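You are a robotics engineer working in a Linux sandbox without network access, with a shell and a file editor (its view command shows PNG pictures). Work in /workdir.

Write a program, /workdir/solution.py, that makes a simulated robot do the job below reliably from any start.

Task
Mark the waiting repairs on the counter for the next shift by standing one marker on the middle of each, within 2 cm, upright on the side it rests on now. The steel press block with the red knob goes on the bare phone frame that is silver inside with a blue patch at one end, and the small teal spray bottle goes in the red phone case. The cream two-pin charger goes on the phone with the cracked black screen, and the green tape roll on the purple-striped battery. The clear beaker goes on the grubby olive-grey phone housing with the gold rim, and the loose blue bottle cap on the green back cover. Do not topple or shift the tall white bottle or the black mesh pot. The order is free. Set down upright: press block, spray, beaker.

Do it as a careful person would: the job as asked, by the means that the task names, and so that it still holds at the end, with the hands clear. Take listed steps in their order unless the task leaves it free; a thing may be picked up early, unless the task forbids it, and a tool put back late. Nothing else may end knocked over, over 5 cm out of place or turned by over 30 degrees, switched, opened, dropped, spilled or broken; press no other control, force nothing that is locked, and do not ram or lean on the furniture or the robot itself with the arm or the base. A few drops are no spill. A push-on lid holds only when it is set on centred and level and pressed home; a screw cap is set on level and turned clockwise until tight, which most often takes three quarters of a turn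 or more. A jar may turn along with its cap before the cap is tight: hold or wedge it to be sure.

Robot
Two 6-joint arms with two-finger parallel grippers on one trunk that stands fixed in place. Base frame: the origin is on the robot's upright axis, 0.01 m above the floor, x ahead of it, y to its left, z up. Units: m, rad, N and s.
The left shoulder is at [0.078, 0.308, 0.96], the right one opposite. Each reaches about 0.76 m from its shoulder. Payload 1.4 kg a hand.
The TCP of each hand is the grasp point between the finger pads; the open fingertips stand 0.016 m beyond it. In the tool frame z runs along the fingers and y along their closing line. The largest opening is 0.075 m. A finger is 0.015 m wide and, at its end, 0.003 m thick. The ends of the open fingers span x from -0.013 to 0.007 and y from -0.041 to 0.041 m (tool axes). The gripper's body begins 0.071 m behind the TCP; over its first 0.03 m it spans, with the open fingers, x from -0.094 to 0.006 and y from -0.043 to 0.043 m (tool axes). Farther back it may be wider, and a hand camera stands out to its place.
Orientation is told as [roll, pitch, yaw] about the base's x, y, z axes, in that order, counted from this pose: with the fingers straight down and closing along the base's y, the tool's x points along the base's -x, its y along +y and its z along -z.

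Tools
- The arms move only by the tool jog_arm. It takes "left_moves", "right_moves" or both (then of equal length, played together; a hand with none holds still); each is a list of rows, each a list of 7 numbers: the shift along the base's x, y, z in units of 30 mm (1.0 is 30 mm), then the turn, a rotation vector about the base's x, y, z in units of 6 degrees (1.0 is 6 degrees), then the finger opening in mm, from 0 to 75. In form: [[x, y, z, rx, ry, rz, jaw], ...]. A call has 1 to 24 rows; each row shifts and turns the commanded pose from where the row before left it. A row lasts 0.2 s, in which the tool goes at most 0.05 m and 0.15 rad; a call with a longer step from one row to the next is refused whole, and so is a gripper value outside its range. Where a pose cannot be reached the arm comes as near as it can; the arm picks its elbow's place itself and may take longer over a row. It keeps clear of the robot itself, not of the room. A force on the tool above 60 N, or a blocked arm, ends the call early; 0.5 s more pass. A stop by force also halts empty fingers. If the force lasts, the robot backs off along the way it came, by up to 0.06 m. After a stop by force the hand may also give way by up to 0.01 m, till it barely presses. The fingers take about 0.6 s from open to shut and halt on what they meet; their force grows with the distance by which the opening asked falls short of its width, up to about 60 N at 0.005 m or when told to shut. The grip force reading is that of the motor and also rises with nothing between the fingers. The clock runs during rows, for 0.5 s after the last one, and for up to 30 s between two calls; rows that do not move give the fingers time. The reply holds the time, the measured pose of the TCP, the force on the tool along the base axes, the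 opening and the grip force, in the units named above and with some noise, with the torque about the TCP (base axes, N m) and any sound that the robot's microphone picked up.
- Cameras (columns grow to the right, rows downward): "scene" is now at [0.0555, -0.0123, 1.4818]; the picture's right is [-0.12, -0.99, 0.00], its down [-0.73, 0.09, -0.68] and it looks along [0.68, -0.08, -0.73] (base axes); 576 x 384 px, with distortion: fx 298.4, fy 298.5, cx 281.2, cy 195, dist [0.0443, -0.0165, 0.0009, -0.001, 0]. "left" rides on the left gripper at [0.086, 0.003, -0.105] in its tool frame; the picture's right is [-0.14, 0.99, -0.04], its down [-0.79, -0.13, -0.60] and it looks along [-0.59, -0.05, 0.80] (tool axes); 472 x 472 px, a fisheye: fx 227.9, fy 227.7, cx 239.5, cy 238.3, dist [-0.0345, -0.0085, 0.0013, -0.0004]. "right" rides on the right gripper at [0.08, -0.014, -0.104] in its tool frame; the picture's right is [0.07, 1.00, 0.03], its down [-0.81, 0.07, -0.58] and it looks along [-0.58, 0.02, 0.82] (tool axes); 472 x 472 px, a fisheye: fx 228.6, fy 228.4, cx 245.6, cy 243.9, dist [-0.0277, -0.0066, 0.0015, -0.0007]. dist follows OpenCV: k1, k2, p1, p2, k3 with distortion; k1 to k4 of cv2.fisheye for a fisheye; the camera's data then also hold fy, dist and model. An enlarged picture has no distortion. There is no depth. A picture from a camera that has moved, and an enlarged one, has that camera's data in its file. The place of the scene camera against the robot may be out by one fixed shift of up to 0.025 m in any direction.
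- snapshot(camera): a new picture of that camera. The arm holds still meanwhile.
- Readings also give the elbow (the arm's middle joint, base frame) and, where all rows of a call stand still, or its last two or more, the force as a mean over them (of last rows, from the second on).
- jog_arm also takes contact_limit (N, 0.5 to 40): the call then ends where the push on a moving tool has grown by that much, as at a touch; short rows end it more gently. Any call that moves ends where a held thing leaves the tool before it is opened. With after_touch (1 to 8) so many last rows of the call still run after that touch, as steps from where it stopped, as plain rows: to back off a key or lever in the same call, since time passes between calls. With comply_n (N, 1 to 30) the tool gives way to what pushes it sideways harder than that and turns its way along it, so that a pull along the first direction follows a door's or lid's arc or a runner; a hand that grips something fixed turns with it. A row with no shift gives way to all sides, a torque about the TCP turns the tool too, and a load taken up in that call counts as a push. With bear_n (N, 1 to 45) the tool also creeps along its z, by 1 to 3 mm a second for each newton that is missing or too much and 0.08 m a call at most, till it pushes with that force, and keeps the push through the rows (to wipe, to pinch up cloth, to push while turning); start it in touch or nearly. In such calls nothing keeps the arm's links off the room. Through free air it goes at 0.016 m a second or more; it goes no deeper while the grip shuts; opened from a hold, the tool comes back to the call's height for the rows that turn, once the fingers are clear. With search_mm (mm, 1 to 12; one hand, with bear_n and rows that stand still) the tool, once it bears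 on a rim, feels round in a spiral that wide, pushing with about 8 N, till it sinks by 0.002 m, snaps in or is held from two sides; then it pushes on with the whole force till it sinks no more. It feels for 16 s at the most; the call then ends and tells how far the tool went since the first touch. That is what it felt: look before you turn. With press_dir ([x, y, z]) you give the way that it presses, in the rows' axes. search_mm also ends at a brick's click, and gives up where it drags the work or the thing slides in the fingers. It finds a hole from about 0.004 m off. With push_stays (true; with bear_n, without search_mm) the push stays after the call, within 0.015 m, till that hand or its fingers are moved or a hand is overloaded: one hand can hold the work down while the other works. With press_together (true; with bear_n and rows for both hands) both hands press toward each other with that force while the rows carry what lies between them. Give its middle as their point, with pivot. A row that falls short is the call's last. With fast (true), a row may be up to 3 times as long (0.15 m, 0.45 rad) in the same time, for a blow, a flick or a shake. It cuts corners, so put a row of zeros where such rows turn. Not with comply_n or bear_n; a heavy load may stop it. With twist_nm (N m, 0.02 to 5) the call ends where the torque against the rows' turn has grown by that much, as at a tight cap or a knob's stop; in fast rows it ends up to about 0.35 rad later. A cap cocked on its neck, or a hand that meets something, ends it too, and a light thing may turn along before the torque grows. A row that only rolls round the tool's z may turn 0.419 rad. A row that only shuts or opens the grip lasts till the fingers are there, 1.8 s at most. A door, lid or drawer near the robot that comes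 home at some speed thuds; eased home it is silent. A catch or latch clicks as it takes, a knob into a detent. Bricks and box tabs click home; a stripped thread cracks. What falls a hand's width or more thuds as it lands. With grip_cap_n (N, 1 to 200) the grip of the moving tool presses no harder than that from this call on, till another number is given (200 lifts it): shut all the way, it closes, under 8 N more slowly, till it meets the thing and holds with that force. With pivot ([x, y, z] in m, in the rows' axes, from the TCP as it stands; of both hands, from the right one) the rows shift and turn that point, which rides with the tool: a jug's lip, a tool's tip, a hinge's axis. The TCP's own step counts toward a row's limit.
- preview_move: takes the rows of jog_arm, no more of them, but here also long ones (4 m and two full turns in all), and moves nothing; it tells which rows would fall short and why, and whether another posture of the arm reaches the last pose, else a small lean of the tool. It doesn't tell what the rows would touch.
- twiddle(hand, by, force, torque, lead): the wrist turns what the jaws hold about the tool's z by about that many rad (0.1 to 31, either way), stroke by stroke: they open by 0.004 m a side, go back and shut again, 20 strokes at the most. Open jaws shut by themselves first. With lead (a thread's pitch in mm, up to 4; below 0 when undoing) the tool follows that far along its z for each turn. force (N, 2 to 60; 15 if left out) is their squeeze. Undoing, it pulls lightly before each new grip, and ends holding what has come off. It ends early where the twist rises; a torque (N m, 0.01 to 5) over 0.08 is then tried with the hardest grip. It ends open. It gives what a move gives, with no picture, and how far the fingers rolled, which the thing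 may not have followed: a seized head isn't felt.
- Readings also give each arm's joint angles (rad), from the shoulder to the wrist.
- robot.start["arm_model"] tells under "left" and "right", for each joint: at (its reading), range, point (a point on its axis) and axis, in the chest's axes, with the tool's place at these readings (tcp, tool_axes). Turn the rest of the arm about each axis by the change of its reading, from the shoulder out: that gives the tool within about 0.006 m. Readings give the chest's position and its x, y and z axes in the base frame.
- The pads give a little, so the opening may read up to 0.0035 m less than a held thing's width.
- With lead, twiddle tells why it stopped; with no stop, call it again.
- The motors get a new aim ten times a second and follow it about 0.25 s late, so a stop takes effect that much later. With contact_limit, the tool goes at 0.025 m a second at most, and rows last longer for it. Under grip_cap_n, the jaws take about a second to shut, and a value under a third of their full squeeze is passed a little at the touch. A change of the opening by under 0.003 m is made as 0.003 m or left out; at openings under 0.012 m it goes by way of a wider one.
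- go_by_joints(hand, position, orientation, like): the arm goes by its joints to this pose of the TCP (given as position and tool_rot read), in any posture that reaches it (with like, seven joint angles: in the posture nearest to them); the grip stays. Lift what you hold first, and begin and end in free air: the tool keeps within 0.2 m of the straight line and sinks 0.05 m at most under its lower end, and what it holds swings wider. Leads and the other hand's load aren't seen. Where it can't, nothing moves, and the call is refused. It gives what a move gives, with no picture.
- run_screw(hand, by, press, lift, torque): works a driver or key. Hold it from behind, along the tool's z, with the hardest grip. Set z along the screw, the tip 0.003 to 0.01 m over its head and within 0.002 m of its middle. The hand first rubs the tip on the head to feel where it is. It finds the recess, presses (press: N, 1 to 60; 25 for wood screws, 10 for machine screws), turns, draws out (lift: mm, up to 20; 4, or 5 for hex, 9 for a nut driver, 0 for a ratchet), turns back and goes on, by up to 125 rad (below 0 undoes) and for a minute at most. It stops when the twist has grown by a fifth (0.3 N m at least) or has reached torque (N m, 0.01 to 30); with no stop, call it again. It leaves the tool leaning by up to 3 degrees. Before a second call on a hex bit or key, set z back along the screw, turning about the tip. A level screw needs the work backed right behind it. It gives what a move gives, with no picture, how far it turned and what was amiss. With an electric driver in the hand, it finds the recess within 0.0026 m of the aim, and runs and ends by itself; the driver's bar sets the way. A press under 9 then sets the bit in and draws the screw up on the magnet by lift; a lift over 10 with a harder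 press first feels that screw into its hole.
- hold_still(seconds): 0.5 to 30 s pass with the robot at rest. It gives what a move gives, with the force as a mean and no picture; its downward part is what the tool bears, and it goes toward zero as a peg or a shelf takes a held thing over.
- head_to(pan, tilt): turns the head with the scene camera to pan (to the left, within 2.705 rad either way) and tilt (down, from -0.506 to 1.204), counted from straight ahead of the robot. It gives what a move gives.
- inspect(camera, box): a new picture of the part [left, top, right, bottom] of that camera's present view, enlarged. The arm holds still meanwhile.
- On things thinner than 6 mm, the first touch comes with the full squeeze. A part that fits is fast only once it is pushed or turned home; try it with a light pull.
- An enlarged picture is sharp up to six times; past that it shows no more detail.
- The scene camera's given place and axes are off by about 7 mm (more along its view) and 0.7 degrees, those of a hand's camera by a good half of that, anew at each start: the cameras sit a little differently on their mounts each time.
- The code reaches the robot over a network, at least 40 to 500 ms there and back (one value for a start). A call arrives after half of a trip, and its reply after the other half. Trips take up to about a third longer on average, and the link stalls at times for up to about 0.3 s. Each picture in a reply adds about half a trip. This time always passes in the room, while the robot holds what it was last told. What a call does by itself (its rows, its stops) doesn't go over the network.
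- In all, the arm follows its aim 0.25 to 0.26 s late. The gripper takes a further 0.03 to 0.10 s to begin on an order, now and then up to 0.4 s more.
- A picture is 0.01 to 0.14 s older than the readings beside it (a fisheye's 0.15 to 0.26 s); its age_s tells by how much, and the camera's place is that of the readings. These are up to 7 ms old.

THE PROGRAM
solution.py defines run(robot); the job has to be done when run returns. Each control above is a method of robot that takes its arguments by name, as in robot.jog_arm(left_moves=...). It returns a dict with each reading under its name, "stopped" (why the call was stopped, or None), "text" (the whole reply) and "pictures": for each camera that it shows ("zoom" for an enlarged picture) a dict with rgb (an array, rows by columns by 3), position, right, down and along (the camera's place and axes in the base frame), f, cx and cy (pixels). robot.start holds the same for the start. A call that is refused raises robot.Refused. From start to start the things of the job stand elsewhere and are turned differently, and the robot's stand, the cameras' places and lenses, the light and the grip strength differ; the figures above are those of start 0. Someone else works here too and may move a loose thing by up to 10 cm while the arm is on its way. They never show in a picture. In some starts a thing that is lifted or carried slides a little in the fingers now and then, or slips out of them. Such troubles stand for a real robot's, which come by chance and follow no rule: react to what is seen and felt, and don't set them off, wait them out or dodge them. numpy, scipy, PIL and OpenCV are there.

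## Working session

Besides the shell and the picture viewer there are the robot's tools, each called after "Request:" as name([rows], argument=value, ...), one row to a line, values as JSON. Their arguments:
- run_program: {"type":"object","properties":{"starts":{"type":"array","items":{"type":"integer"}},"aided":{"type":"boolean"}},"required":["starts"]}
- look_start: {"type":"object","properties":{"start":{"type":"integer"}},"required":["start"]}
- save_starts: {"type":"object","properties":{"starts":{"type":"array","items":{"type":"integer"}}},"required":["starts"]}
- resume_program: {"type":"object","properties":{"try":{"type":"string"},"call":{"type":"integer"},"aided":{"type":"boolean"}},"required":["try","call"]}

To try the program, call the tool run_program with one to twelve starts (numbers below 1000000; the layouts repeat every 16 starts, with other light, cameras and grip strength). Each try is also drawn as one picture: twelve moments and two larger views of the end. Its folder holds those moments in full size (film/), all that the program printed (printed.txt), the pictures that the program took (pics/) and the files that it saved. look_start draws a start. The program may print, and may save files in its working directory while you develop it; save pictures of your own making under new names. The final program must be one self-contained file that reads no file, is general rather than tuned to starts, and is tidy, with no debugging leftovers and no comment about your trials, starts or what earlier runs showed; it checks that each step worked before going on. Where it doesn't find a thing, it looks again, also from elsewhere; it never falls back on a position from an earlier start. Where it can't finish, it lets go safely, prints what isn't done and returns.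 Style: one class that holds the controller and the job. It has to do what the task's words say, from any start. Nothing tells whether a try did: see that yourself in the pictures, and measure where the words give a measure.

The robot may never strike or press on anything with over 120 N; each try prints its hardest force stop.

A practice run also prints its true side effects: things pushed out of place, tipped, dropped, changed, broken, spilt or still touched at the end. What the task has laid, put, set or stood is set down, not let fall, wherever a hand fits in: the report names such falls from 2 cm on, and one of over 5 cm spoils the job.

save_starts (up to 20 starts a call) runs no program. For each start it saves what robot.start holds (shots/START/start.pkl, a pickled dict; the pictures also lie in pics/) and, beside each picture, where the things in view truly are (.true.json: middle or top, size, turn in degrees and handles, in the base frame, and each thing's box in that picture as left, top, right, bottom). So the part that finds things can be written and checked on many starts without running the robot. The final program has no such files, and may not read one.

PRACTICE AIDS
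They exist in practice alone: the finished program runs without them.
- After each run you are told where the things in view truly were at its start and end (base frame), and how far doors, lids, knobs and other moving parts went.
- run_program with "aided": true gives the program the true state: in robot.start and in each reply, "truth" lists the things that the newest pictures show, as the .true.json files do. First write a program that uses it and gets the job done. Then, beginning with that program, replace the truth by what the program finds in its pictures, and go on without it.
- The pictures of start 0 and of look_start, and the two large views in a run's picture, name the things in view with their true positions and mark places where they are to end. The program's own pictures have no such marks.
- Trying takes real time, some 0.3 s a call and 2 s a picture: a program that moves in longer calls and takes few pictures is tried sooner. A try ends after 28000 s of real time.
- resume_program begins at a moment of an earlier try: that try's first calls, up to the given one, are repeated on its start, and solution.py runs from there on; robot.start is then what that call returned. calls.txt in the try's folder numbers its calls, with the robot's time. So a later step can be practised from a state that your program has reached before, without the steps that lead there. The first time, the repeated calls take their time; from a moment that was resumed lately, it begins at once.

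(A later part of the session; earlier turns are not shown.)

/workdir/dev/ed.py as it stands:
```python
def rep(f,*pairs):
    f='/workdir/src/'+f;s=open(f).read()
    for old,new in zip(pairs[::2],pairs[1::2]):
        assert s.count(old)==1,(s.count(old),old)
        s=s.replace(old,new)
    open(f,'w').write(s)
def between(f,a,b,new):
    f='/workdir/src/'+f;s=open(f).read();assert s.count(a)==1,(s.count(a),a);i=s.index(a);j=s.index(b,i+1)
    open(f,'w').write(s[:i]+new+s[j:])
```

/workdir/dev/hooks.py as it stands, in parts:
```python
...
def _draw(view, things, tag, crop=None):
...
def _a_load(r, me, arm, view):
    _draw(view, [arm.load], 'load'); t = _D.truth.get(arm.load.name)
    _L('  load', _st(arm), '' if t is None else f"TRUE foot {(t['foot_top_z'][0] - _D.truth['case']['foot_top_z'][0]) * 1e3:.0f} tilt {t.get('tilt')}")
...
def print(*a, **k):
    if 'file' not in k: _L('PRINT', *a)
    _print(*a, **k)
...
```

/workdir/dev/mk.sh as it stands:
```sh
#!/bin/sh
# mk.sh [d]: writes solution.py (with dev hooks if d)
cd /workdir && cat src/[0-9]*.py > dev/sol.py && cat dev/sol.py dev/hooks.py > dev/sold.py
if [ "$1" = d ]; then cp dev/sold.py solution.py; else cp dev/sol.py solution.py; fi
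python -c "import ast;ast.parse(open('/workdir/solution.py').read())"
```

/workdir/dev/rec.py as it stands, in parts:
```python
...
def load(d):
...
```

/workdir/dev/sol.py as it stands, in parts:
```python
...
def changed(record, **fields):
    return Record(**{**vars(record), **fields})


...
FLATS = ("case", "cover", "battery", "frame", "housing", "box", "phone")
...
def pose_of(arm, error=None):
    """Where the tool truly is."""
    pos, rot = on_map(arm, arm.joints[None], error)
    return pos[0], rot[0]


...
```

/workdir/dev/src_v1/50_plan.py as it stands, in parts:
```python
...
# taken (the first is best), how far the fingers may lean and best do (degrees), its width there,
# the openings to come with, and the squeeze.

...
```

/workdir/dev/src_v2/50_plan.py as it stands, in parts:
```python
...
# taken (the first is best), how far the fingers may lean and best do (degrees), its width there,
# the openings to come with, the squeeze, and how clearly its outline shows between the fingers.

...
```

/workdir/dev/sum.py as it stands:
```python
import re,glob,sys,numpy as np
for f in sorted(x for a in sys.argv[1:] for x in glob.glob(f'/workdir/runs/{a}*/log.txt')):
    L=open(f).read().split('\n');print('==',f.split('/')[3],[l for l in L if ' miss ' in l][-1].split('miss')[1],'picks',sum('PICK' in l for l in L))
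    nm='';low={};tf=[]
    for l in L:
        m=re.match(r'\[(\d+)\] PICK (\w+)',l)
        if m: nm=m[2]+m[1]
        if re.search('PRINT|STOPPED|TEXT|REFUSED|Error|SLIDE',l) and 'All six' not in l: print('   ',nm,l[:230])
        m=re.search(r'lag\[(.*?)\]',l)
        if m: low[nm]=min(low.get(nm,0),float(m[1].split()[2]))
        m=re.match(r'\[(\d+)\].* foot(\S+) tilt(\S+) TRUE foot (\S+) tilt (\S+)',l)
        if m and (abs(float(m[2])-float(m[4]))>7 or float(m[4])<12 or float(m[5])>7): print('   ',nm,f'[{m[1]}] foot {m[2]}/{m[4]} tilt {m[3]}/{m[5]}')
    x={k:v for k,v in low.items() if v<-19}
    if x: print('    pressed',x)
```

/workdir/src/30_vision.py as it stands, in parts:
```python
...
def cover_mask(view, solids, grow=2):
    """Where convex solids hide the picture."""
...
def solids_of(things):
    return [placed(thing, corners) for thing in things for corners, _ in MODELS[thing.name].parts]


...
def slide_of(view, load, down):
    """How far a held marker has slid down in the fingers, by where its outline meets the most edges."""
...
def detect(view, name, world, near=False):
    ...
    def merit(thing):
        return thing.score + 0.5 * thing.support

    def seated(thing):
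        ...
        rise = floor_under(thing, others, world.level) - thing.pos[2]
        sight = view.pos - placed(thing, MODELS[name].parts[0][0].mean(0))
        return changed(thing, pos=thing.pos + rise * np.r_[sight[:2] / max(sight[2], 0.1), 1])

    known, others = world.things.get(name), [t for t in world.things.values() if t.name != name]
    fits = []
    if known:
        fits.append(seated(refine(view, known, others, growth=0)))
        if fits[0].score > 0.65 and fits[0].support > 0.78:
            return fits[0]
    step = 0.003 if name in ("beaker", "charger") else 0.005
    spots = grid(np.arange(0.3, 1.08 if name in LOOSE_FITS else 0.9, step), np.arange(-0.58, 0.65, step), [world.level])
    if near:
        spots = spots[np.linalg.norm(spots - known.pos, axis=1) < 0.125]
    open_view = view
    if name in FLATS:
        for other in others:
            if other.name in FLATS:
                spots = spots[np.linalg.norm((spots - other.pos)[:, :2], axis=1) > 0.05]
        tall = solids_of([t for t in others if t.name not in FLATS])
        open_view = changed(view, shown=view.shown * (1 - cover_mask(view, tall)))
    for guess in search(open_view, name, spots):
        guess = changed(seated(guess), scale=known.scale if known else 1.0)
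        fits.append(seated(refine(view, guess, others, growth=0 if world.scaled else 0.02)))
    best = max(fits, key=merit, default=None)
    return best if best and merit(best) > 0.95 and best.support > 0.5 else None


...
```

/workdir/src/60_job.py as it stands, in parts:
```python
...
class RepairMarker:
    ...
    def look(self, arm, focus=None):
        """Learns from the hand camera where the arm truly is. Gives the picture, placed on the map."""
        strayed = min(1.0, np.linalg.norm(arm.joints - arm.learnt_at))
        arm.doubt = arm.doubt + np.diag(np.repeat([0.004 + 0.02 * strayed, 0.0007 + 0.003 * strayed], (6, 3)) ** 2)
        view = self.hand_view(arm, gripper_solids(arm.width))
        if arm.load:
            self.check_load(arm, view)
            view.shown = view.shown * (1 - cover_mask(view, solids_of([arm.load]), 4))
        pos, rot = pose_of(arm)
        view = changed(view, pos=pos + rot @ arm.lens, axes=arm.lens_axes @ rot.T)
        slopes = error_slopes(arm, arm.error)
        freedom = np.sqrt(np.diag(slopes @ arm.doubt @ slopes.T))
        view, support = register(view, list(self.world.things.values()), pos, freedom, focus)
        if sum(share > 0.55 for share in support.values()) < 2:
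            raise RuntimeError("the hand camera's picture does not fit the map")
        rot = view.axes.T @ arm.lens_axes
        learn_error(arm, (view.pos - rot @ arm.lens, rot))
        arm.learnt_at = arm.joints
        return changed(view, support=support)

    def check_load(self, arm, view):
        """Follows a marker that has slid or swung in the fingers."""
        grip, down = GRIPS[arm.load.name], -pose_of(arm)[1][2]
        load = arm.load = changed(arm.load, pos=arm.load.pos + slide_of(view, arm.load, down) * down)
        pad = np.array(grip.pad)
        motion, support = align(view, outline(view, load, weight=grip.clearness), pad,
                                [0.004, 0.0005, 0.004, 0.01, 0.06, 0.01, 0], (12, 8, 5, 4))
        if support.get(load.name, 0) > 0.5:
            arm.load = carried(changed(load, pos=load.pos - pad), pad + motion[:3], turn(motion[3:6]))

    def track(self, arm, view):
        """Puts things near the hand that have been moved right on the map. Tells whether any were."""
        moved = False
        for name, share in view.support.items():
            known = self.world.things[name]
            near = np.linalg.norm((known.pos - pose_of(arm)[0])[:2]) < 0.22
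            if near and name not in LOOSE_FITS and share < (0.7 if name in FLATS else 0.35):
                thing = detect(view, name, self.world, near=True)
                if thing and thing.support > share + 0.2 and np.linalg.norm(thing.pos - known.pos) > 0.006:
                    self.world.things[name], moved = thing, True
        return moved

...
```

Request:
run_program(starts=[5,10,11,12,13,14,15], aided=true)

```text
start 5: the program ran to its end; ended at 666 s after 405 calls; force stops 0; side effects: none; picture: runs/014_start5/film.png
truly, at the start (base frame, m): display press block middle [0.616, 0.144, 0.827], turned 101.0 degrees; blue phone frame middle [0.746, 0.185, 0.806], turned -10.0 degrees; water bottle cap middle [0.532, -0.206, 0.81], turned -65.0 degrees; phone back cover middle [0.534, -0.29, 0.805], turned -77.0 degrees; insulating tape middle [0.693, -0.314, 0.812], turned -89.0 degrees; purple-striped phone battery middle [0.715, -0.19, 0.805], turned 86.0 degrees; phone charger middle [0.451, -0.238, 0.814], turned -112.0 degrees; cracked phone middle [0.559, -0.004, 0.806], turned -100.0 degrees; screen cleaner spray middle [0.518, 0.099, 0.864], turned 142.0 degrees; phone case middle [0.701, -0.033, 0.807], turned 2.0 degrees; lab beaker middle [0.53, 0.171, 0.85], turned -175.0 degrees; old phone housing middle [0.59, 0.328, 0.806], turned -4.0 degrees; distilled water bottle middle [0.851, -0.085, 0.89], turned -169.0 degrees; pen pot middle [0.809, 0.428, 0.85], turned -64.0 degrees; square brass spacer middle [0.264, 0.709, 0.805], turned -16.0 degrees; spray button middle [0.518, 0.099, 0.937], slid to -0.0 (shut 0.0, open 0.005)
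truly, at the end (base frame, m): display press block middle [0.745, 0.187, 0.833], turned 103.0 degrees; blue phone frame middle [0.745, 0.185, 0.806], turned -10.0 degrees; water bottle cap middle [0.534, -0.288, 0.816], turned -40.0 degrees; phone back cover middle [0.534, -0.29, 0.805], turned -77.0 degrees; insulating tape middle [0.708, -0.194, 0.816], turned -53.0 degrees; purple-striped phone battery middle [0.715, -0.19, 0.805], turned 86.0 degrees; phone charger middle [0.56, -0.003, 0.823], turned -147.0 degrees; cracked phone middle [0.559, -0.004, 0.806], turned -100.0 degrees; screen cleaner spray middle [0.705, -0.03, 0.865], turned 130.0 degrees; phone case middle [0.701, -0.033, 0.807], turned 2.0 degrees; lab beaker middle [0.592, 0.328, 0.853], turned -167.0 degrees; old phone housing middle [0.59, 0.328, 0.806], turned -4.0 degrees; distilled water bottle middle [0.851, -0.085, 0.89], turned -169.0 degrees; pen pot middle [0.809, 0.428, 0.85], turned -64.0 degrees; charging board middle [0.25, 0.737, 0.803], turned -36.0 degrees; crumpled clear wrapper middle [0.237, 0.755, 0.808], its own corners [[0.181, 0.812, 0.811], [0.215, 0.746, 0.829], [0.294, 0.699, 0.809], [0.257, 0.76, 0.828]], 80% lying open
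truly, parts that move: spray button slides from 0 (shut) to 5 (open) mm: -0 at the start, -0 to -0 on the way, -0 at the end; charger power button slides from 0 (shut) to 3 (open) mm: -0 at the start, -0 to -0 on the way, -0 at the end; drawer lock turns from 0 (shut) to 90 (open) degrees: -0 at the start, -0 to -0 on the way, -0 at the end; pull-out work tray slides from 0 (shut) to 318 (open) mm: 0 at the start, 0 to 0 on the way, 0 at the end
beaker: something has been moved
Not done: tape on the battery

start 10: the program ran to its end; ended at 381 s after 274 calls; force stops 0; side effects: none; picture: runs/014_start10/film.png
truly, at the start (base frame, m): display press block middle [0.54, 0.224, 0.825], turned -111.0 degrees; blue phone frame middle [0.631, 0.214, 0.803], turned 7.0 degrees; water bottle cap middle [0.514, -0.173, 0.808], turned -72.0 degrees; phone back cover middle [0.525, -0.259, 0.803], turned -83.0 degrees; insulating tape middle [0.663, -0.29, 0.809], turned -80.0 degrees; purple-striped phone battery middle [0.676, -0.12, 0.802], turned 5.0 degrees; phone charger middle [0.443, -0.179, 0.812], turned -85.0 degrees; cracked phone middle [0.503, 0.035, 0.804], turned -90.0 degrees; screen cleaner spray middle [0.438, 0.135, 0.861], turned 30.0 degrees; phone case middle [0.644, 0.031, 0.805], turned 3.0 degrees; lab beaker middle [0.428, 0.272, 0.847], turned -160.0 degrees; old phone housing middle [0.439, 0.42, 0.803], turned -73.0 degrees; distilled water bottle middle [0.811, -0.005, 0.887], turned -61.0 degrees; pen pot middle [0.612, 0.365, 0.85], turned -177.0 degrees; spray button middle [0.438, 0.135, 0.935], slid to -0.0 (shut 0.0, open 0.005); phone back cover middle [0.516, -0.08, 0.814], turned 90.0 degrees
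truly, at the end (base frame, m): display press block middle [0.645, 0.214, 0.83], turned -102.0 degrees; blue phone frame middle [0.638, 0.214, 0.803], turned 6.0 degrees; water bottle cap middle [0.528, -0.261, 0.814], turned -77.0 degrees; phone back cover middle [0.525, -0.259, 0.803], turned -83.0 degrees; insulating tape middle [0.668, -0.127, 0.814], turned -27.0 degrees; purple-striped phone battery middle [0.677, -0.12, 0.802], turned 5.0 degrees; phone charger middle [0.502, 0.036, 0.82], turned -162.0 degrees; cracked phone middle [0.505, 0.036, 0.804], turned -90.0 degrees; screen cleaner spray middle [0.647, 0.029, 0.862], turned 12.0 degrees; phone case middle [0.644, 0.031, 0.804], turned 3.0 degrees; lab beaker middle [0.442, 0.423, 0.85], turned -138.0 degrees; old phone housing middle [0.439, 0.42, 0.803], turned -73.0 degrees; distilled water bottle middle [0.811, -0.005, 0.887], turned -61.0 degrees; pen pot middle [0.612, 0.365, 0.85], turned -177.0 degrees; bubble wrap sheet middle [0.231, 0.771, 0.8], its own corners [[0.127, 0.831, 0.8], [0.134, 0.701, 0.8], [0.334, 0.711, 0.8], [0.327, 0.841, 0.8]], 100% lying open; drawer key middle [0.517, -0.393, 0.801], turned -15.0 degrees
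truly, parts that move: spray button slides from 0 (shut) to 5 (open) mm: -0 at the start, -0 to -0 on the way, -0 at the end; charger power button slides from 0 (shut) to 3 (open) mm: -0 at the start, -0 to -0 on the way, -0 at the end; drawer lock turns from 0 (shut) to 90 (open) degrees: -0 at the start, -0 to -0 on the way, -0 at the end; top drawer slides from 0 (shut) to 320 (open) mm: 0 at the start, 0 to 0 on the way, 0 at the end; pull-out work tray slides from 0 (shut) to 318 (open) mm: 0 at the start, 0 to 0 on the way, 0 at the end
All six markers stand on their repairs.

start 11: the program ran to its end; ended at 445 s after 301 calls; force stops 0; side effects: none; picture: runs/014_start11/film.png
truly, at the start (base frame, m): display press block middle [0.561, 0.087, 0.824], turned -10.0 degrees; blue phone frame middle [0.657, 0.115, 0.803], turned 2.0 degrees; water bottle cap middle [0.524, -0.268, 0.807], turned -35.0 degrees; phone back cover middle [0.526, -0.365, 0.802], turned -76.0 degrees; insulating tape middle [0.657, -0.374, 0.809], turned 159.0 degrees; purple-striped phone battery middle [0.689, -0.225, 0.802], turned 16.0 degrees; phone charger middle [0.466, -0.272, 0.811], turned -85.0 degrees; cracked phone middle [0.517, -0.057, 0.804], turned -92.0 degrees; screen cleaner spray middle [0.478, 0.027, 0.861], turned 29.0 degrees; phone case middle [0.662, -0.08, 0.804], turned 9.0 degrees; lab beaker middle [0.458, 0.111, 0.847], turned -66.0 degrees; old phone housing middle [0.56, 0.261, 0.803], turned 84.0 degrees; distilled water bottle middle [0.85, -0.12, 0.887], turned 55.0 degrees; pen pot middle [0.586, 0.369, 0.846], turned -123.0 degrees; spray button middle [0.478, 0.027, 0.934], slid to -0.0 (shut 0.0, open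 0.005); square brass spacer middle [0.139, 0.606, 0.802], turned -10.0 degrees
truly, at the end (base frame, m): display press block middle [0.663, 0.114, 0.827], turned 2.0 degrees; blue phone frame middle [0.663, 0.116, 0.803], turned 2.0 degrees; water bottle cap middle [0.529, -0.366, 0.813], turned -3.0 degrees; phone back cover middle [0.526, -0.365, 0.802], turned -76.0 degrees; insulating tape middle [0.69, -0.223, 0.813], turned 154.0 degrees; purple-striped phone battery middle [0.69, -0.225, 0.802], turned 16.0 degrees; phone charger middle [0.516, -0.057, 0.82], turned -174.0 degrees; cracked phone middle [0.517, -0.057, 0.804], turned -92.0 degrees; screen cleaner spray middle [0.665, -0.081, 0.862], turned 14.0 degrees; phone case middle [0.662, -0.08, 0.804], turned 9.0 degrees; lab beaker middle [0.563, 0.267, 0.852], turned -16.0 degrees; old phone housing middle [0.56, 0.261, 0.803], turned 84.0 degrees; distilled water bottle middle [0.85, -0.12, 0.887], turned 55.0 degrees; pen pot middle [0.586, 0.369, 0.846], turned -123.0 degrees; crumpled clear wrapper middle [0.107, 0.65, 0.806], its own corners [[0.042, 0.697, 0.807], [0.085, 0.629, 0.833], [0.173, 0.605, 0.806], [0.127, 0.66, 0.827]], 80% lying open; display flex cable middle [0.213, 0.653, 0.8], turned -90.0 degrees
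truly, parts that move: spray button slides from 0 (shut) to 5 (open) mm: -0 at the start, -0 to -0 on the way, -0 at the end; drawer lock turns from 0 (shut) to 90 (open) degrees: -0 at the start, -0 to -0 on the way, -0 at the end; top drawer slides from 0 (shut) to 320 (open) mm: 0 at the start, 0 to 0 on the way, 0 at the end; pull-out work tray slides from 0 (shut) to 318 (open) mm: 0 at the start, 0 to 0 on the way, 0 at the end
block: something has been moved
All six markers stand on their repairs.

start 12: the program ran to its end; ended at 424 s after 282 calls; force stops 0; side effects: none; picture: runs/014_start12/film.png
truly, at the start (base frame, m): display press block middle [0.571, 0.137, 0.82], turned -93.0 degrees; blue phone frame middle [0.652, 0.18, 0.799], turned 2.0 degrees; water bottle cap middle [0.502, -0.193, 0.803], turned -126.0 degrees; phone back cover middle [0.517, -0.29, 0.798], turned -95.0 degrees; insulating tape middle [0.659, -0.297, 0.805], turned 164.0 degrees; purple-striped phone battery middle [0.67, -0.156, 0.798], turned -2.0 degrees; phone charger middle [0.426, -0.208, 0.807], turned -70.0 degrees; cracked phone middle [0.497, 0.002, 0.799], turned -86.0 degrees; screen cleaner spray middle [0.505, 0.095, 0.857], turned -85.0 degrees; phone case middle [0.645, -0.004, 0.8], turned 9.0 degrees; lab beaker middle [0.451, 0.195, 0.843], turned 37.0 degrees; old phone housing middle [0.587, 0.369, 0.799], turned -103.0 degrees; distilled water bottle middle [0.838, -0.048, 0.883], turned 29.0 degrees; pen pot middle [0.79, 0.4, 0.842], turned 10.0 degrees; phone back cover middle [0.516, -0.106, 0.809], turned 86.0 degrees; flat display box middle [0.519, -0.102, 0.801], turned -93.0 degrees
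truly, at the end (base frame, m): display press block middle [0.658, 0.179, 0.823], turned -85.0 degrees; blue phone frame middle [0.652, 0.18, 0.799], turned 2.0 degrees; water bottle cap middle [0.521, -0.291, 0.809], turned -120.0 degrees; phone back cover middle [0.517, -0.29, 0.798], turned -95.0 degrees; insulating tape middle [0.67, -0.157, 0.809], turned -171.0 degrees; purple-striped phone battery middle [0.67, -0.156, 0.798], turned -2.0 degrees; phone charger middle [0.502, 0.007, 0.816], turned 34.0 degrees; cracked phone middle [0.497, 0.002, 0.799], turned -86.0 degrees; screen cleaner spray middle [0.651, -0.001, 0.858], turned -91.0 degrees; phone case middle [0.645, -0.004, 0.8], turned 9.0 degrees; lab beaker middle [0.588, 0.366, 0.846], turned 43.0 degrees; old phone housing middle [0.587, 0.369, 0.799], turned -103.0 degrees; distilled water bottle middle [0.838, -0.048, 0.883], turned 29.0 degrees; pen pot middle [0.79, 0.4, 0.842], turned 10.0 degrees; bubble wrap sheet middle [0.288, 0.763, 0.796], its own corners [[0.189, 0.829, 0.796], [0.187, 0.699, 0.796], [0.387, 0.696, 0.796], [0.389, 0.826, 0.796]], 100% lying open; drawer key middle [0.454, -0.486, 0.796], turned -23.0 degrees
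truly, parts that move: spray button slides from 0 (shut) to 5 (open) mm: -0 at the start, -0 to -0 on the way, -0 at the end; charger power button slides from 0 (shut) to 3 (open) mm: -0 at the start, -0 to -0 on the way, -0 at the end; drawer lock turns from 0 (shut) to 90 (open) degrees: -0 at the start, -0 to -0 on the way, -0 at the end; top drawer slides from 0 (shut) to 320 (open) mm: 0 at the start, 0 to 0 on the way, 0 at the end; pull-out work tray slides from 0 (shut) to 318 (open) mm: 0 at the start, 0 to 0 on the way, 0 at the end
All six markers stand on their repairs.

start 13: the program ran to its end; ended at 423 s after 273 calls; force stops 0; side effects: none; picture: runs/014_start13/film.png
truly, at the start (base frame, m): display press block middle [0.586, 0.134, 0.83], turned 128.0 degrees; blue phone frame middle [0.688, 0.152, 0.808], turned -8.0 degrees; water bottle cap middle [0.496, -0.213, 0.813], turned -79.0 degrees; phone back cover middle [0.491, -0.312, 0.808], turned -91.0 degrees; insulating tape middle [0.623, -0.363, 0.814], turned -104.0 degrees; purple-striped phone battery middle [0.674, -0.198, 0.807], turned -20.0 degrees; phone charger middle [0.416, -0.216, 0.817], turned -102.0 degrees; cracked phone middle [0.522, -0.005, 0.809], turned -97.0 degrees; screen cleaner spray middle [0.456, 0.09, 0.866], turned 162.0 degrees; phone case middle [0.666, -0.046, 0.81], turned -4.0 degrees; lab beaker middle [0.485, 0.197, 0.852], turned -163.0 degrees; old phone housing middle [0.505, 0.294, 0.808], turned 105.0 degrees; distilled water bottle middle [0.836, -0.109, 0.892], turned 73.0 degrees; pen pot middle [0.647, 0.317, 0.857], turned 106.0 degrees; phone back cover middle [0.521, -0.126, 0.819], turned 81.0 degrees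; spray button middle [0.456, 0.09, 0.94], slid to -0.0 (shut 0.0, open 0.005)
truly, at the end (base frame, m): display press block middle [0.693, 0.151, 0.836], turned 132.0 degrees; blue phone frame middle [0.687, 0.152, 0.808], turned -8.0 degrees; water bottle cap middle [0.494, -0.313, 0.819], turned -97.0 degrees; phone back cover middle [0.491, -0.312, 0.808], turned -91.0 degrees; insulating tape middle [0.678, -0.196, 0.819], turned -87.0 degrees; purple-striped phone battery middle [0.675, -0.198, 0.807], turned -20.0 degrees; phone charger middle [0.523, -0.003, 0.825], turned -156.0 degrees; cracked phone middle [0.522, -0.005, 0.809], turned -97.0 degrees; screen cleaner spray middle [0.671, -0.045, 0.867], turned 145.0 degrees; phone case middle [0.666, -0.046, 0.809], turned -4.0 degrees; lab beaker middle [0.511, 0.297, 0.855], turned -150.0 degrees; old phone housing middle [0.505, 0.294, 0.808], turned 105.0 degrees; distilled water bottle middle [0.836, -0.109, 0.892], turned 73.0 degrees; pen pot middle [0.647, 0.317, 0.857], turned 106.0 degrees; bubble wrap sheet middle [0.369, 0.759, 0.805], its own corners [[0.276, 0.834, 0.805], [0.263, 0.704, 0.805], [0.462, 0.684, 0.805], [0.475, 0.814, 0.805]], 100% lying open; drawer key middle [0.46, -0.433, 0.806], turned -68.0 degrees
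truly, parts that move: spray button slides from 0 (shut) to 5 (open) mm: -0 at the start, -0 to -0 on the way, -0 at the end; charger power button slides from 0 (shut) to 3 (open) mm: -0 at the start, -0 to -0 on the way, -0 at the end; drawer lock turns from 0 (shut) to 90 (open) degrees: -0 at the start, -0 to -0 on the way, -0 at the end
All six markers stand on their repairs.

start 14: the program ran to its end; ended at 394 s after 282 calls; force stops 0; side effects: none; picture: runs/014_start14/film.png
truly, at the start (base frame, m): display press block middle [0.542, 0.136, 0.83], turned -118.0 degrees; blue phone frame middle [0.642, 0.11, 0.809], turned -9.0 degrees; water bottle cap middle [0.467, -0.255, 0.813], turned -61.0 degrees; phone back cover middle [0.454, -0.344, 0.808], turned -92.0 degrees; insulating tape middle [0.611, -0.351, 0.814], turned -139.0 degrees; purple-striped phone battery middle [0.636, -0.222, 0.807], turned 2.0 degrees; phone charger middle [0.397, -0.261, 0.817], turned -103.0 degrees; cracked phone middle [0.469, -0.043, 0.809], turned 85.0 degrees; screen cleaner spray middle [0.437, 0.056, 0.866], turned 2.0 degrees; phone case middle [0.627, -0.076, 0.81], turned 1.0 degrees; lab beaker middle [0.446, 0.127, 0.852], turned -127.0 degrees; old phone housing middle [0.585, 0.322, 0.808], turned 178.0 degrees; distilled water bottle middle [0.771, -0.127, 0.892], turned -152.0 degrees; pen pot middle [0.743, 0.376, 0.852], turned 51.0 degrees; phone back cover middle [0.484, -0.169, 0.819], turned 83.0 degrees; flat display box middle [0.488, -0.165, 0.81], turned -96.0 degrees
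truly, at the end (base frame, m): display press block middle [0.648, 0.108, 0.835], turned -118.0 degrees; blue phone frame middle [0.646, 0.109, 0.809], turned -10.0 degrees; water bottle cap middle [0.459, -0.344, 0.819], turned -90.0 degrees; phone back cover middle [0.454, -0.344, 0.808], turned -92.0 degrees; insulating tape middle [0.634, -0.22, 0.819], turned -140.0 degrees; purple-striped phone battery middle [0.636, -0.222, 0.807], turned 2.0 degrees; phone charger middle [0.469, -0.043, 0.825], turned -168.0 degrees; cracked phone middle [0.469, -0.043, 0.809], turned 85.0 degrees; screen cleaner spray middle [0.633, -0.073, 0.868], turned -21.0 degrees; phone case middle [0.627, -0.076, 0.81], turned 1.0 degrees; lab beaker middle [0.585, 0.327, 0.855], turned -53.0 degrees; old phone housing middle [0.585, 0.322, 0.808], turned 178.0 degrees; distilled water bottle middle [0.771, -0.127, 0.892], turned -152.0 degrees; pen pot middle [0.743, 0.376, 0.852], turned 51.0 degrees; crumpled clear wrapper middle [0.132, 0.693, 0.811], its own corners [[0.069, 0.742, 0.812], [0.114, 0.683, 0.83], [0.196, 0.645, 0.812], [0.153, 0.702, 0.833]], 80% lying open; display flex cable middle [0.236, 0.687, 0.806], turned -95.0 degrees
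truly, parts that move: spray button slides from 0 (shut) to 5 (open) mm: -0 at the start, -0 to -0 on the way, -0 at the end; charger power button slides from 0 (shut) to 3 (open) mm: -0 at the start, -0 to -0 on the way, -0 at the end; drawer lock turns from 0 (shut) to 90 (open) degrees: -0 at the start, -0 to -0 on the way, -0 at the end; pull-out work tray slides from 0 (shut) to 318 (open) mm: 0 at the start, 0 to 0 on the way, 0 at the end
tape: something has been moved
All six markers stand on their repairs.

start 15: the program ran to its end; ended at 451 s after 273 calls; force stops 0; side effects: none; picture: runs/014_start15/film.png
truly, at the start (base frame, m): display press block middle [0.591, 0.197, 0.816], turned 92.0 degrees; blue phone frame middle [0.672, 0.172, 0.794], turned -9.0 degrees; water bottle cap middle [0.512, -0.207, 0.799], turned -69.0 degrees; phone back cover middle [0.509, -0.283, 0.794], turned -75.0 degrees; insulating tape middle [0.662, -0.249, 0.8], turned 36.0 degrees; purple-striped phone battery middle [0.684, -0.159, 0.793], turned -7.0 degrees; phone charger middle [0.445, -0.216, 0.803], turned -91.0 degrees; cracked phone middle [0.516, 0.008, 0.795], turned -86.0 degrees; screen cleaner spray middle [0.471, 0.093, 0.852], turned -132.0 degrees; phone case middle [0.665, -0.013, 0.796], turned -2.0 degrees; lab beaker middle [0.493, 0.193, 0.838], turned 13.0 degrees; old phone housing middle [0.48, 0.39, 0.794], turned -145.0 degrees; distilled water bottle middle [0.87, -0.06, 0.878], turned 117.0 degrees; pen pot middle [0.66, 0.327, 0.84], turned -18.0 degrees; spray button middle [0.471, 0.093, 0.926], slid to -0.0 (shut 0.0, open 0.005); square brass spacer middle [0.168, 0.687, 0.793], turned -12.0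 degrees
truly, at the end (base frame, m): display press block middle [0.674, 0.17, 0.819], turned 91.0 degrees; blue phone frame middle [0.672, 0.172, 0.794], turned -9.0 degrees; water bottle cap middle [0.513, -0.281, 0.805], turned -85.0 degrees; phone back cover middle [0.509, -0.283, 0.794], turned -75.0 degrees; insulating tape middle [0.688, -0.155, 0.805], turned 31.0 degrees; purple-striped phone battery middle [0.686, -0.159, 0.793], turned -7.0 degrees; phone charger middle [0.514, 0.006, 0.811], turned -144.0 degrees; cracked phone middle [0.516, 0.008, 0.795], turned -86.0 degrees; screen cleaner spray middle [0.669, -0.014, 0.853], turned -156.0 degrees; phone case middle [0.666, -0.013, 0.795], turned -2.0 degrees; lab beaker middle [0.482, 0.388, 0.841], turned 4.0 degrees; old phone housing middle [0.481, 0.39, 0.794], turned -145.0 degrees; distilled water bottle middle [0.87, -0.06, 0.878], turned 117.0 degrees; pen pot middle [0.66, 0.327, 0.84], turned -18.0 degrees; drawer key middle [0.443, -0.507, 0.792], turned -68.0 degrees; bubble wrap sheet middle [0.316, 0.76, 0.791], its own corners [[0.218, 0.828, 0.791], [0.214, 0.699, 0.791], [0.413, 0.692, 0.791], [0.418, 0.822, 0.791]], 100% lying open
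truly, parts that move: spray button slides from 0 (shut) to 5 (open) mm: -0 at the start, -0 to -0 on the way, -0 at the end; drawer lock turns from 0 (shut) to 90 (open) degrees: -0 at the start, -0 to -0 on the way, -0 at the end; pull-out work tray slides from 0 (shut) to 318 (open) mm: 0 at the start, 0 to 0 on the way, 0 at the end
All six markers stand on their repairs.
```

```bash
cd /workdir; python dev/sum.py 014
```

```text
== 014_start10  bea2 tap12 cap3 spr3 cha2 blo7 TRUE bea4 tap11 cap4 spr4 cha3 blo7 picks 6
    tape54 [80] foot 35.4/34 tilt 0.9/8
== 014_start11  bea4 tap2 cap3 spr3 cha5 blo3 TRUE bea7 tap2 cap3 spr3 cha1 blo2 picks 7
    block238 [249] PRINT block: something has been moved
    block258 [277]   SLIDE 6.0
== 014_start12  bea2 tap1 cap4 spr6 cha3 blo4 TRUE bea3 tap1 cap4 spr7 cha7 blo6 picks 6
== 014_start13  bea4 tap4 cap3 spr5 cha7 blo6 TRUE bea7 tap4 cap3 spr5 cha2 blo6 picks 6
== 014_start14  bea3 tap2 cap4 spr6 cha4 blo4 TRUE bea5 tap3 cap5 spr7 cha0 blo2 picks 7
    beaker15 [36] foot 30.1/22 tilt 0.5/2
    beaker15 [38] foot 31.5/24 tilt 1.1/2
    tape55 [62] PRINT tape: something has been moved
== 014_start15  bea5 tap5 cap4 spr3 cha3 blo2 TRUE bea2 tap4 cap4 spr3 cha3 blo3 picks 6
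== 014_start5  bea2 tapinf cap3 spr5 cha6 blo3 TRUE bea2 tap8 cap2 spr5 cha1 blo2 picks 7
    beaker15 [22] PRINT beaker: something has been moved
    block333 [405] PRINT Not done: tape on the battery
```

```bash
cd /workdir; grep 'SURVEY\|refine bat' runs/014_start5/log.txt | cut -c1-220 | head -14; grep -B6 -A6 'PRINT block' runs/014_start11/log.txt | cut -c1-200; grep 'plan block' runs/014_start11/log.txt | cut -c1-100;  grep -B5 'PRINT tape' runs/014_start14/log.txt | cut -c1-200; grep 'plan tape\|miss ' runs/014_start14/log.txt | cut -c1-130 | head -9; awk '/PICK tape/,/WITHDRAW/' runs/014_start10/log.txt | grep 'load\|inhand\|plan' | cut -c1-180; ls runs/014_start5/*survey* runs/014_start10/o0[678]*load*
```

```text
[15] SURVEY cpu10 mem240 level 0.7933 missing set() spr96/93 blo72/78 cap100/100 tap100/79 bot100/99 pot83/90 cas94/100 cov92/95 bat85/100 fra85/100 hou93/100 box87/84 pho100/100 cha86/86 bea90/96
[31] SURVEY cpu16 mem317 level 0.7933 missing set() spr96/98 blo72/87 cap100/100 tap100/78 bot100/99 pot83/88 cas94/99 cov93/98 bat85/100 fra85/99 hou92/94 box86/86 pho100/100 cha85/86 bea88/97
[71] SURVEY cpu26 mem334 level 0.7933 missing set() spr96/98 blo74/90 cap100/100 tap100/78 bot100/99 pot83/90 cas94/99 cov93/98 bat85/100 fra85/100 hou85/96 box86/85 pho100/100 cha85/86 bea91/93
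[118]   refine battery [0.6 0.9 0. ] sup0.00 sc-0.02
[122]   refine battery [0.1 1.2 0. ] sup1.00 sc0.06
[122]   refine battery [1.8 0.1 0. ] sup0.58 sc0.40
[122]   refine battery [2.6 0.7 0. ] sup0.58 sc0.33
[122]   refine battery [0.9 2.9 0. ] sup0.48 sc0.31
[126]   refine battery [ 2.  -2.6  0. ] sup1.00 sc0.03
[126]   refine battery [7.6 2.  0. ] sup0.87 sc0.35
[126]   refine battery [17.4 -5.6  0. ] sup0.66 sc0.29
[126]   refine battery [8.3 1.4 0. ] sup0.61 sc0.35
[130]   refine battery [-0.2  0.8  0. ] sup1.00 sc0.05
[130]   refine battery [ 2.2 -5.   0. ] sup0.64 sc0.38
[247]      l at[564.9  97.4  74.8] lag[-1.   0.1 -6.4] w56.0 g0.0 F[-0.1 -0.8  1.4] el1.42
[248]      l at[566.1  97.4  41.6] lag[-1.1 -0.  -7.9] w56.0 g0.1 F[-1.   0.8  0.6] el1.49
[249]   reg block d [ 1.   1.  -0.3] [ 0.   0.2 -0.3] sd [3.7 4.5 5.2] bat42 blo49 bot21 box26 cap96 cas92 cha97 cov60 fra100 hou39 pho98 spr100 tap93
[249]   refine housing [0.8 7.1 0. ] sup0.85 sc0.55
[249]   refine housing [0.2 0.1 0. ] sup0.19 sc0.38
[249]   refine housing [-1.8  8.7  0. ] sup0.74 sc0.46
[249] PRINT block: something has been moved
[249] WITHDRAW block
[250]      l at[568.2  98.8 204.1] lag[-1.  -0.4 -2.8] w56.0 g0.1 F[-3.   2.5 -0.9] el0.98
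[251]      l at[315.1 210.4 207.8] lag[-2.8  0.4  2.9] w56.0 g0.1 F[ 6.1 -1.4  2.7] el1.55
[258] SURVEY cpu91 mem332 level 0.7851 missing set() blo92/77 bot100/100 pot78/63 cas94/99 cov92/92 bat77/100 fra79/98 hou91/92 box88/99 pho100/100 bea70/78 tap100/97 cap100/100 spr93/78 cha93/86
[258]    miss bea4 tap2 cap3 spr3 cha5 blo98 TRUE bea7 tap2 cap3 spr3 cha1 blo100
[258]  plan block left tilt38 h-24>-7 at[565.   97.5  33.7] open0.056 cost 0.1,0.0,0.8 err[ 0.   0.3 -0.3 -0.   1.   3.4][  4.1   5.8 -14.1]
[238]  plan block left tilt38 h-24>-7 at[565.1  97.4  33.7] open0.056 cost 0.1,0.0,0.8 err[-0.1  0.7
[241]  plan block left tilt38 h-24>-19 at[565.1  97.4  33.7] open0.056 cost 0.1,0.0,0.8 err[-0.2  0.
[243]  plan block left tilt38 h-24>-7 at[565.1  97.4  33.7] open0.056 cost 0.1,0.0,0.8 err[-0.3  0.2
[258]  plan block left tilt38 h-24>-7 at[565.   97.5  33.7] open0.056 cost 0.1,0.0,0.8 err[ 0.   0.3
[261]  plan block left tilt38 h-24>-7 at[565.   97.5  33.7] open0.056 cost 0.1,0.0,0.8 err[-0.2 -0.3
[263]  plan block left tilt38 h-24>-7 at[565.   97.5  33.7] open0.056 cost 0.1,0.0,0.8 err[-0.4  0. 
[59]      r at[ 567.  -351.8  204.2] lag[ 2.1  1.1 -4.2] w75.0 g0.0 F[ 4.7 -0.3  2.5] el0.50
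[60]   reg tape d [-0.6  4.9 -0.3] [-0.7 -0.4 -0.2] sd [ 7.7 13.8 15. ] bat100 bot77 box100 cas100 cov87 fra100 tap93
[60]  plan tape right tilt34 h-6>-12 at[ 611.9 -355.2   22. ] open0.075 cost 0.5,0.0,1.2 err[ 0.2 -0.9 -1.3 -1.6 -1.7  2.3][-7.3 -2.1 -0.6]
[61]      r at[ 613.2 -355.1   66.7] lag[-1.5 -0.  -4.5] w75.0 g0.0 F[5.  0.3 1.1] el1.14
[62]   reg tape d [-2.1  0.3 -2.3] [ 0.4  1.1 -0. ] sd [ 9.7 14.2 15.7] bat100 bot71 box75 cas100 cov94 tap3
[62] PRINT tape: something has been moved
[15]    miss bea247 tap131 cap89 spr232 cha225 blo100 TRUE bea239 tap131 cap90 spr231 cha230 blo103
[55]    miss bea3 tap131 cap89 spr232 cha225 blo100 TRUE bea5 tap131 cap90 spr231 cha230 blo103
[55]  plan tape right tilt28 h-6>6 at[ 612.5 -355.2   20. ] open0.075 cost 0.1,0.1,0.8 err[0. 0. 0. 0. 0. 0.][0. 0. 0.]
[58]  plan tape right tilt28 h-6>6 at[ 612.5 -355.2   20. ] open0.075 cost 0.1,0.4,1.2 err[-0.6 -1.2 -0.9 -1.3 -0.6  1.7][-4.  -2.
[60]  plan tape right tilt34 h-6>-12 at[ 611.9 -355.2   22. ] open0.075 cost 0.5,0.0,1.2 err[ 0.2 -0.9 -1.3 -1.6 -1.7  2.3][-7.3 -
[71]    miss bea3 tap101 cap89 spr232 cha225 blo100 TRUE bea5 tap101 cap90 spr231 cha230 blo103
[71]  plan tape right tilt34 h6>-12 at[ 620.2 -327.    22. ] open0.075 cost 0.5,0.0,1.2 err[ 0.2 -0.8 -1.4 -0.5 -1.5  2.4][-5.7 -2
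[74]  plan tape right tilt34 h6>6 at[ 620.2 -327.    22. ] open0.075 cost 0.5,0.0,1.2 err[-0.2 -1.  -1.3 -1.2 -1.   1.9][-5.3 -4.1
[76]  plan tape right tilt28 h6>6 at[ 620.8 -326.9   20. ] open0.075 cost 0.1,0.1,0.9 err[ 0.3 -1.3 -0.2 -1.2 -1.7  2.4][ 2.9 -4.5
[57]  plan tape right tilt46 h-12>42 at[ 677.6 -284.    20.8] open0.075 cost 0.9,0.1,1.7 err[-0.1  0.6 -0.2 -2.3  0.7  0.8][  7.1   1.1 -10.5]
[59]  plan tape right tilt44 h-12>36 at[ 677.8 -284.    21. ] open0.075 cost 0.9,0.1,1.6 err[ 0.2  0.   0.2 -1.8 -0.2  0.8][ 10.6   2.  -10.4]
[74]   inhand [-0.7 -0.   3.9] [-0.1 -0.9  0.1] {'tape': 0.7}
[74]   load r at[ 675.8 -285.2   48. ] lag[3.  1.4 9. ] w60.5 g17.1 F[ 4.9 -0.5 -0.9] el1.17 foot26.0 tilt0.9 TRUE foot 27 tilt 0
[76]   inhand [-0.3  0.   7.6] [-0.   8.7  0. ] {'tape': 0.9259259259259259}
[76]   load r at[ 681.  -227.1   58.8] lag[ 1.1  1.7 -4.8] w60.5 g16.8 F[-3.5 -0.5 -0.2] el1.11 foot31.3 tilt7.2 TRUE foot 38 tilt 0
[78]   inhand [-0.6  0.2  1.2] [ 0.   0.2 -0.1] {'tape': 0.8947368421052632}
[78]   load r at[ 681.4 -165.3   59.7] lag[ 3.3  3.7 -2. ] w60.5 g16.6 F[-5.6 -0.9  0.7] el1.13 foot33.0 tilt2.7 TRUE foot 36 tilt 5
[80]   inhand [-0.9  0.2  1.7] [ 0.1 -0.3 -0.2] {'tape': 0.847457627118644}
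[80]   load r at[ 685.9 -130.5   61.4] lag[-0.8  4.7 -3.5] w60.5 g16.7 F[-8.2 -1.9 -0.9] el1.02 foot35.4 tilt0.9 TRUE foot 34 tilt 8
runs/014_start10/o074_load.png
runs/014_start10/o076_load.png
runs/014_start10/o078_load.png
runs/014_start10/o080_load.png
runs/014_start5/o015_survey.png
runs/014_start5/o031_survey.png
runs/014_start5/o071_survey.png
runs/014_start5/o139_survey.png
runs/014_start5/o196_survey.png
runs/014_start5/o265_survey.png
runs/014_start5/o333_survey.png
runs/014_start5/o405_survey.png
```

```bash
cd /workdir; python - <<'E'
import cv2,numpy as np
t=[cv2.resize(cv2.imread(f'runs/014_start10/o0{n}_load.png')[60:260,110:360],None,fx=1.3,fy=1.3,interpolation=cv2.INTER_CUBIC) for n in (74,76,78,80)]
a=cv2.imread('runs/014_start5/o139_survey.png')[100:300,700:950];b=cv2.imread('runs/014_start5/o071_survey.png')[100:300,700:950]
c=cv2.imread('runs/014_start11/o249_reg_block.png')[100:300,0:250];d=cv2.imread('runs/014_start5/o126_reg_None.png')[100:300,150:400]
u=[cv2.resize(x,None,fx=1.3,fy=1.3,interpolation=cv2.INTER_CUBIC) for x in (b,a,d,c)]
cv2.imwrite('dev/v.png',np.vstack([np.hstack(t),np.hstack(u)]))
E
```

```text
(no output)
```

View /workdir/dev/v.png

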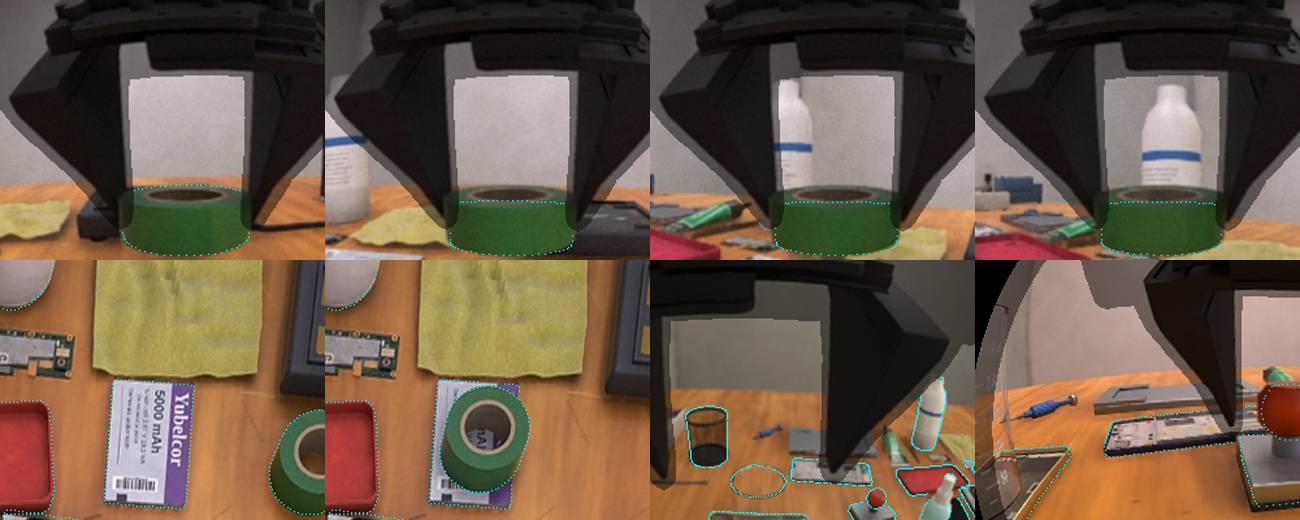

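```bash
cd /workdir/dev && python - <<'E'
from ed import *
import re
s=open('/workdir/src/50_plan.py').read()
s=re.sub(r', clearness=[0-9.]+','',s).replace('the openings to come with, the squeeze, and how clearly its outline shows between the fingers.','the openings to come with, and the squeeze.')
open('/workdir/src/50_plan.py','w').write(s)
between('60_job.py','    def check_load(','    def track(','''    def check_load(self, arm, view):
        """Follows a marker that has slid in the fingers, and blanks it out of the picture."""
        down = -pose_of(arm)[1][2]
        arm.load = changed(arm.load, pos=arm.load.pos + slide_of(view, arm.load, down) * down)
        view.shown = view.shown * (1 - cover_mask(view, solids_of([arm.load]), 4))

''')
rep('60_job.py','''            self.check_load(arm, view)
            view.shown = view.shown * (1 - cover_mask(view, solids_of([arm.load]), 4))
''','''            self.check_load(arm, view)
''','known.pos) > 0.006:','known.pos) > 0.012:')
rep('30_vision.py','if fits[0].score > 0.65 and fits[0].support > 0.78:','if fits[0].support > 0.78 and (fits[0].score > 0.65 or name in FLATS):')
s=open('hooks.py').read()
s=s.replace("_draw(view, [arm.load], 'load')","_draw(changed(view, shown=view.shown * 0 + 1), [arm.load], 'load')")
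open('hooks.py','w').write(s)
E
cd .. && sh dev/mk.sh d && python - <<'E'
import re,glob,collections,numpy as np
v=collections.defaultdict(list)
for f in glob.glob('/workdir/runs/01[124]_*/log.txt'):
    for l in open(f):
        if 'SURVEY' in l:
            for n,a,b in re.findall(r'([a-z]{3})(-?\d+)/(\d+)',l): v[n].append((int(a)+int(b)/2,int(a),int(b),f.split('/')[3][1:].replace('start',''),l.split()[0]))
for n in v:
    r=sorted(v[n]);seen=set();o=[]
    for x in r:
        if x[3] not in seen: seen.add(x[3]);o.append(f'{x[1]}/{x[2]} {x[3]}{x[4]}')
    print(n,'|'.join(o[:4]),' minsup',min(x[2] for x in r))
E
```

```text
spr 93/77 14_11[238]|91/86 11_9[270]|92/85 14_12[15]|91/88 12_9[193]  minsup 77
blo 74/53 14_14[282]|66/89 14_5[405]|79/79 11_9[270]|79/79 12_9[279]  minsup 53
cap 100/90 12_9[15]|100/96 14_11[105]|100/98 11_9[97]|100/98 14_14[55]  minsup 90
tap 100/78 12_4[60]|100/78 14_5[31]|100/79 11_1[56]|100/79 14_10[54]  minsup 78
bot 92/97 12_4[143]|100/89 14_15[101]|100/96 14_13[230]|100/98 11_1[196]  minsup 89
pot 75/66 11_1[15]|78/60 14_14[112]|77/64 12_9[15]|78/63 14_11[258]  minsup 60
cas 88/97 14_13[230]|89/95 11_1[15]|90/94 11_9[221]|90/94 12_9[193]  minsup 92
cov 92/90 14_13[140]|92/91 11_9[221]|92/91 14_11[15]|92/92 12_9[147]  minsup 89
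bat 52/100 11_9[136]|65/100 12_9[147]|66/100 12_4[143]|68/100 14_10[100]  minsup 100
fra 71/98 12_9[279]|71/99 11_9[270]|75/96 14_15[273]|76/98 14_11[301]  minsup 93
hou 79/78 14_15[101]|77/84 14_10[100]|77/84 14_13[273]|80/83 12_4[189]  minsup 78
box 74/81 11_1[107]|74/81 12_9[111]|75/81 11_9[136]|78/83 14_13[273]  minsup 80
pho 97/98 11_1[236]|98/99 12_4[284]|98/100 14_13[230]|99/100 14_11[238]  minsup 97
cha 74/100 14_13[273]|85/86 14_5[196]|87/84 11_9[136]|83/95 12_9[236]  minsup 76
bea 67/62 14_14[55]|64/73 14_13[58]|70/78 14_11[258]|76/82 11_1[280]  minsup 62
```

```bash
cd /workdir/dev && python - <<'E'
from ed import *
rep('30_vision.py','''        return thing.score + 0.5 * thing.support
''','''        stayed = known is not None and np.linalg.norm((thing.pos - known.pos)[:2]) < 0.008
        return thing.score + 0.5 * thing.support + 0.15 * stayed
''','best.support > 0.5 else','best.support > 0.4 else')
E
cd .. && sh dev/mk.sh d
```

```text
(no output)
```

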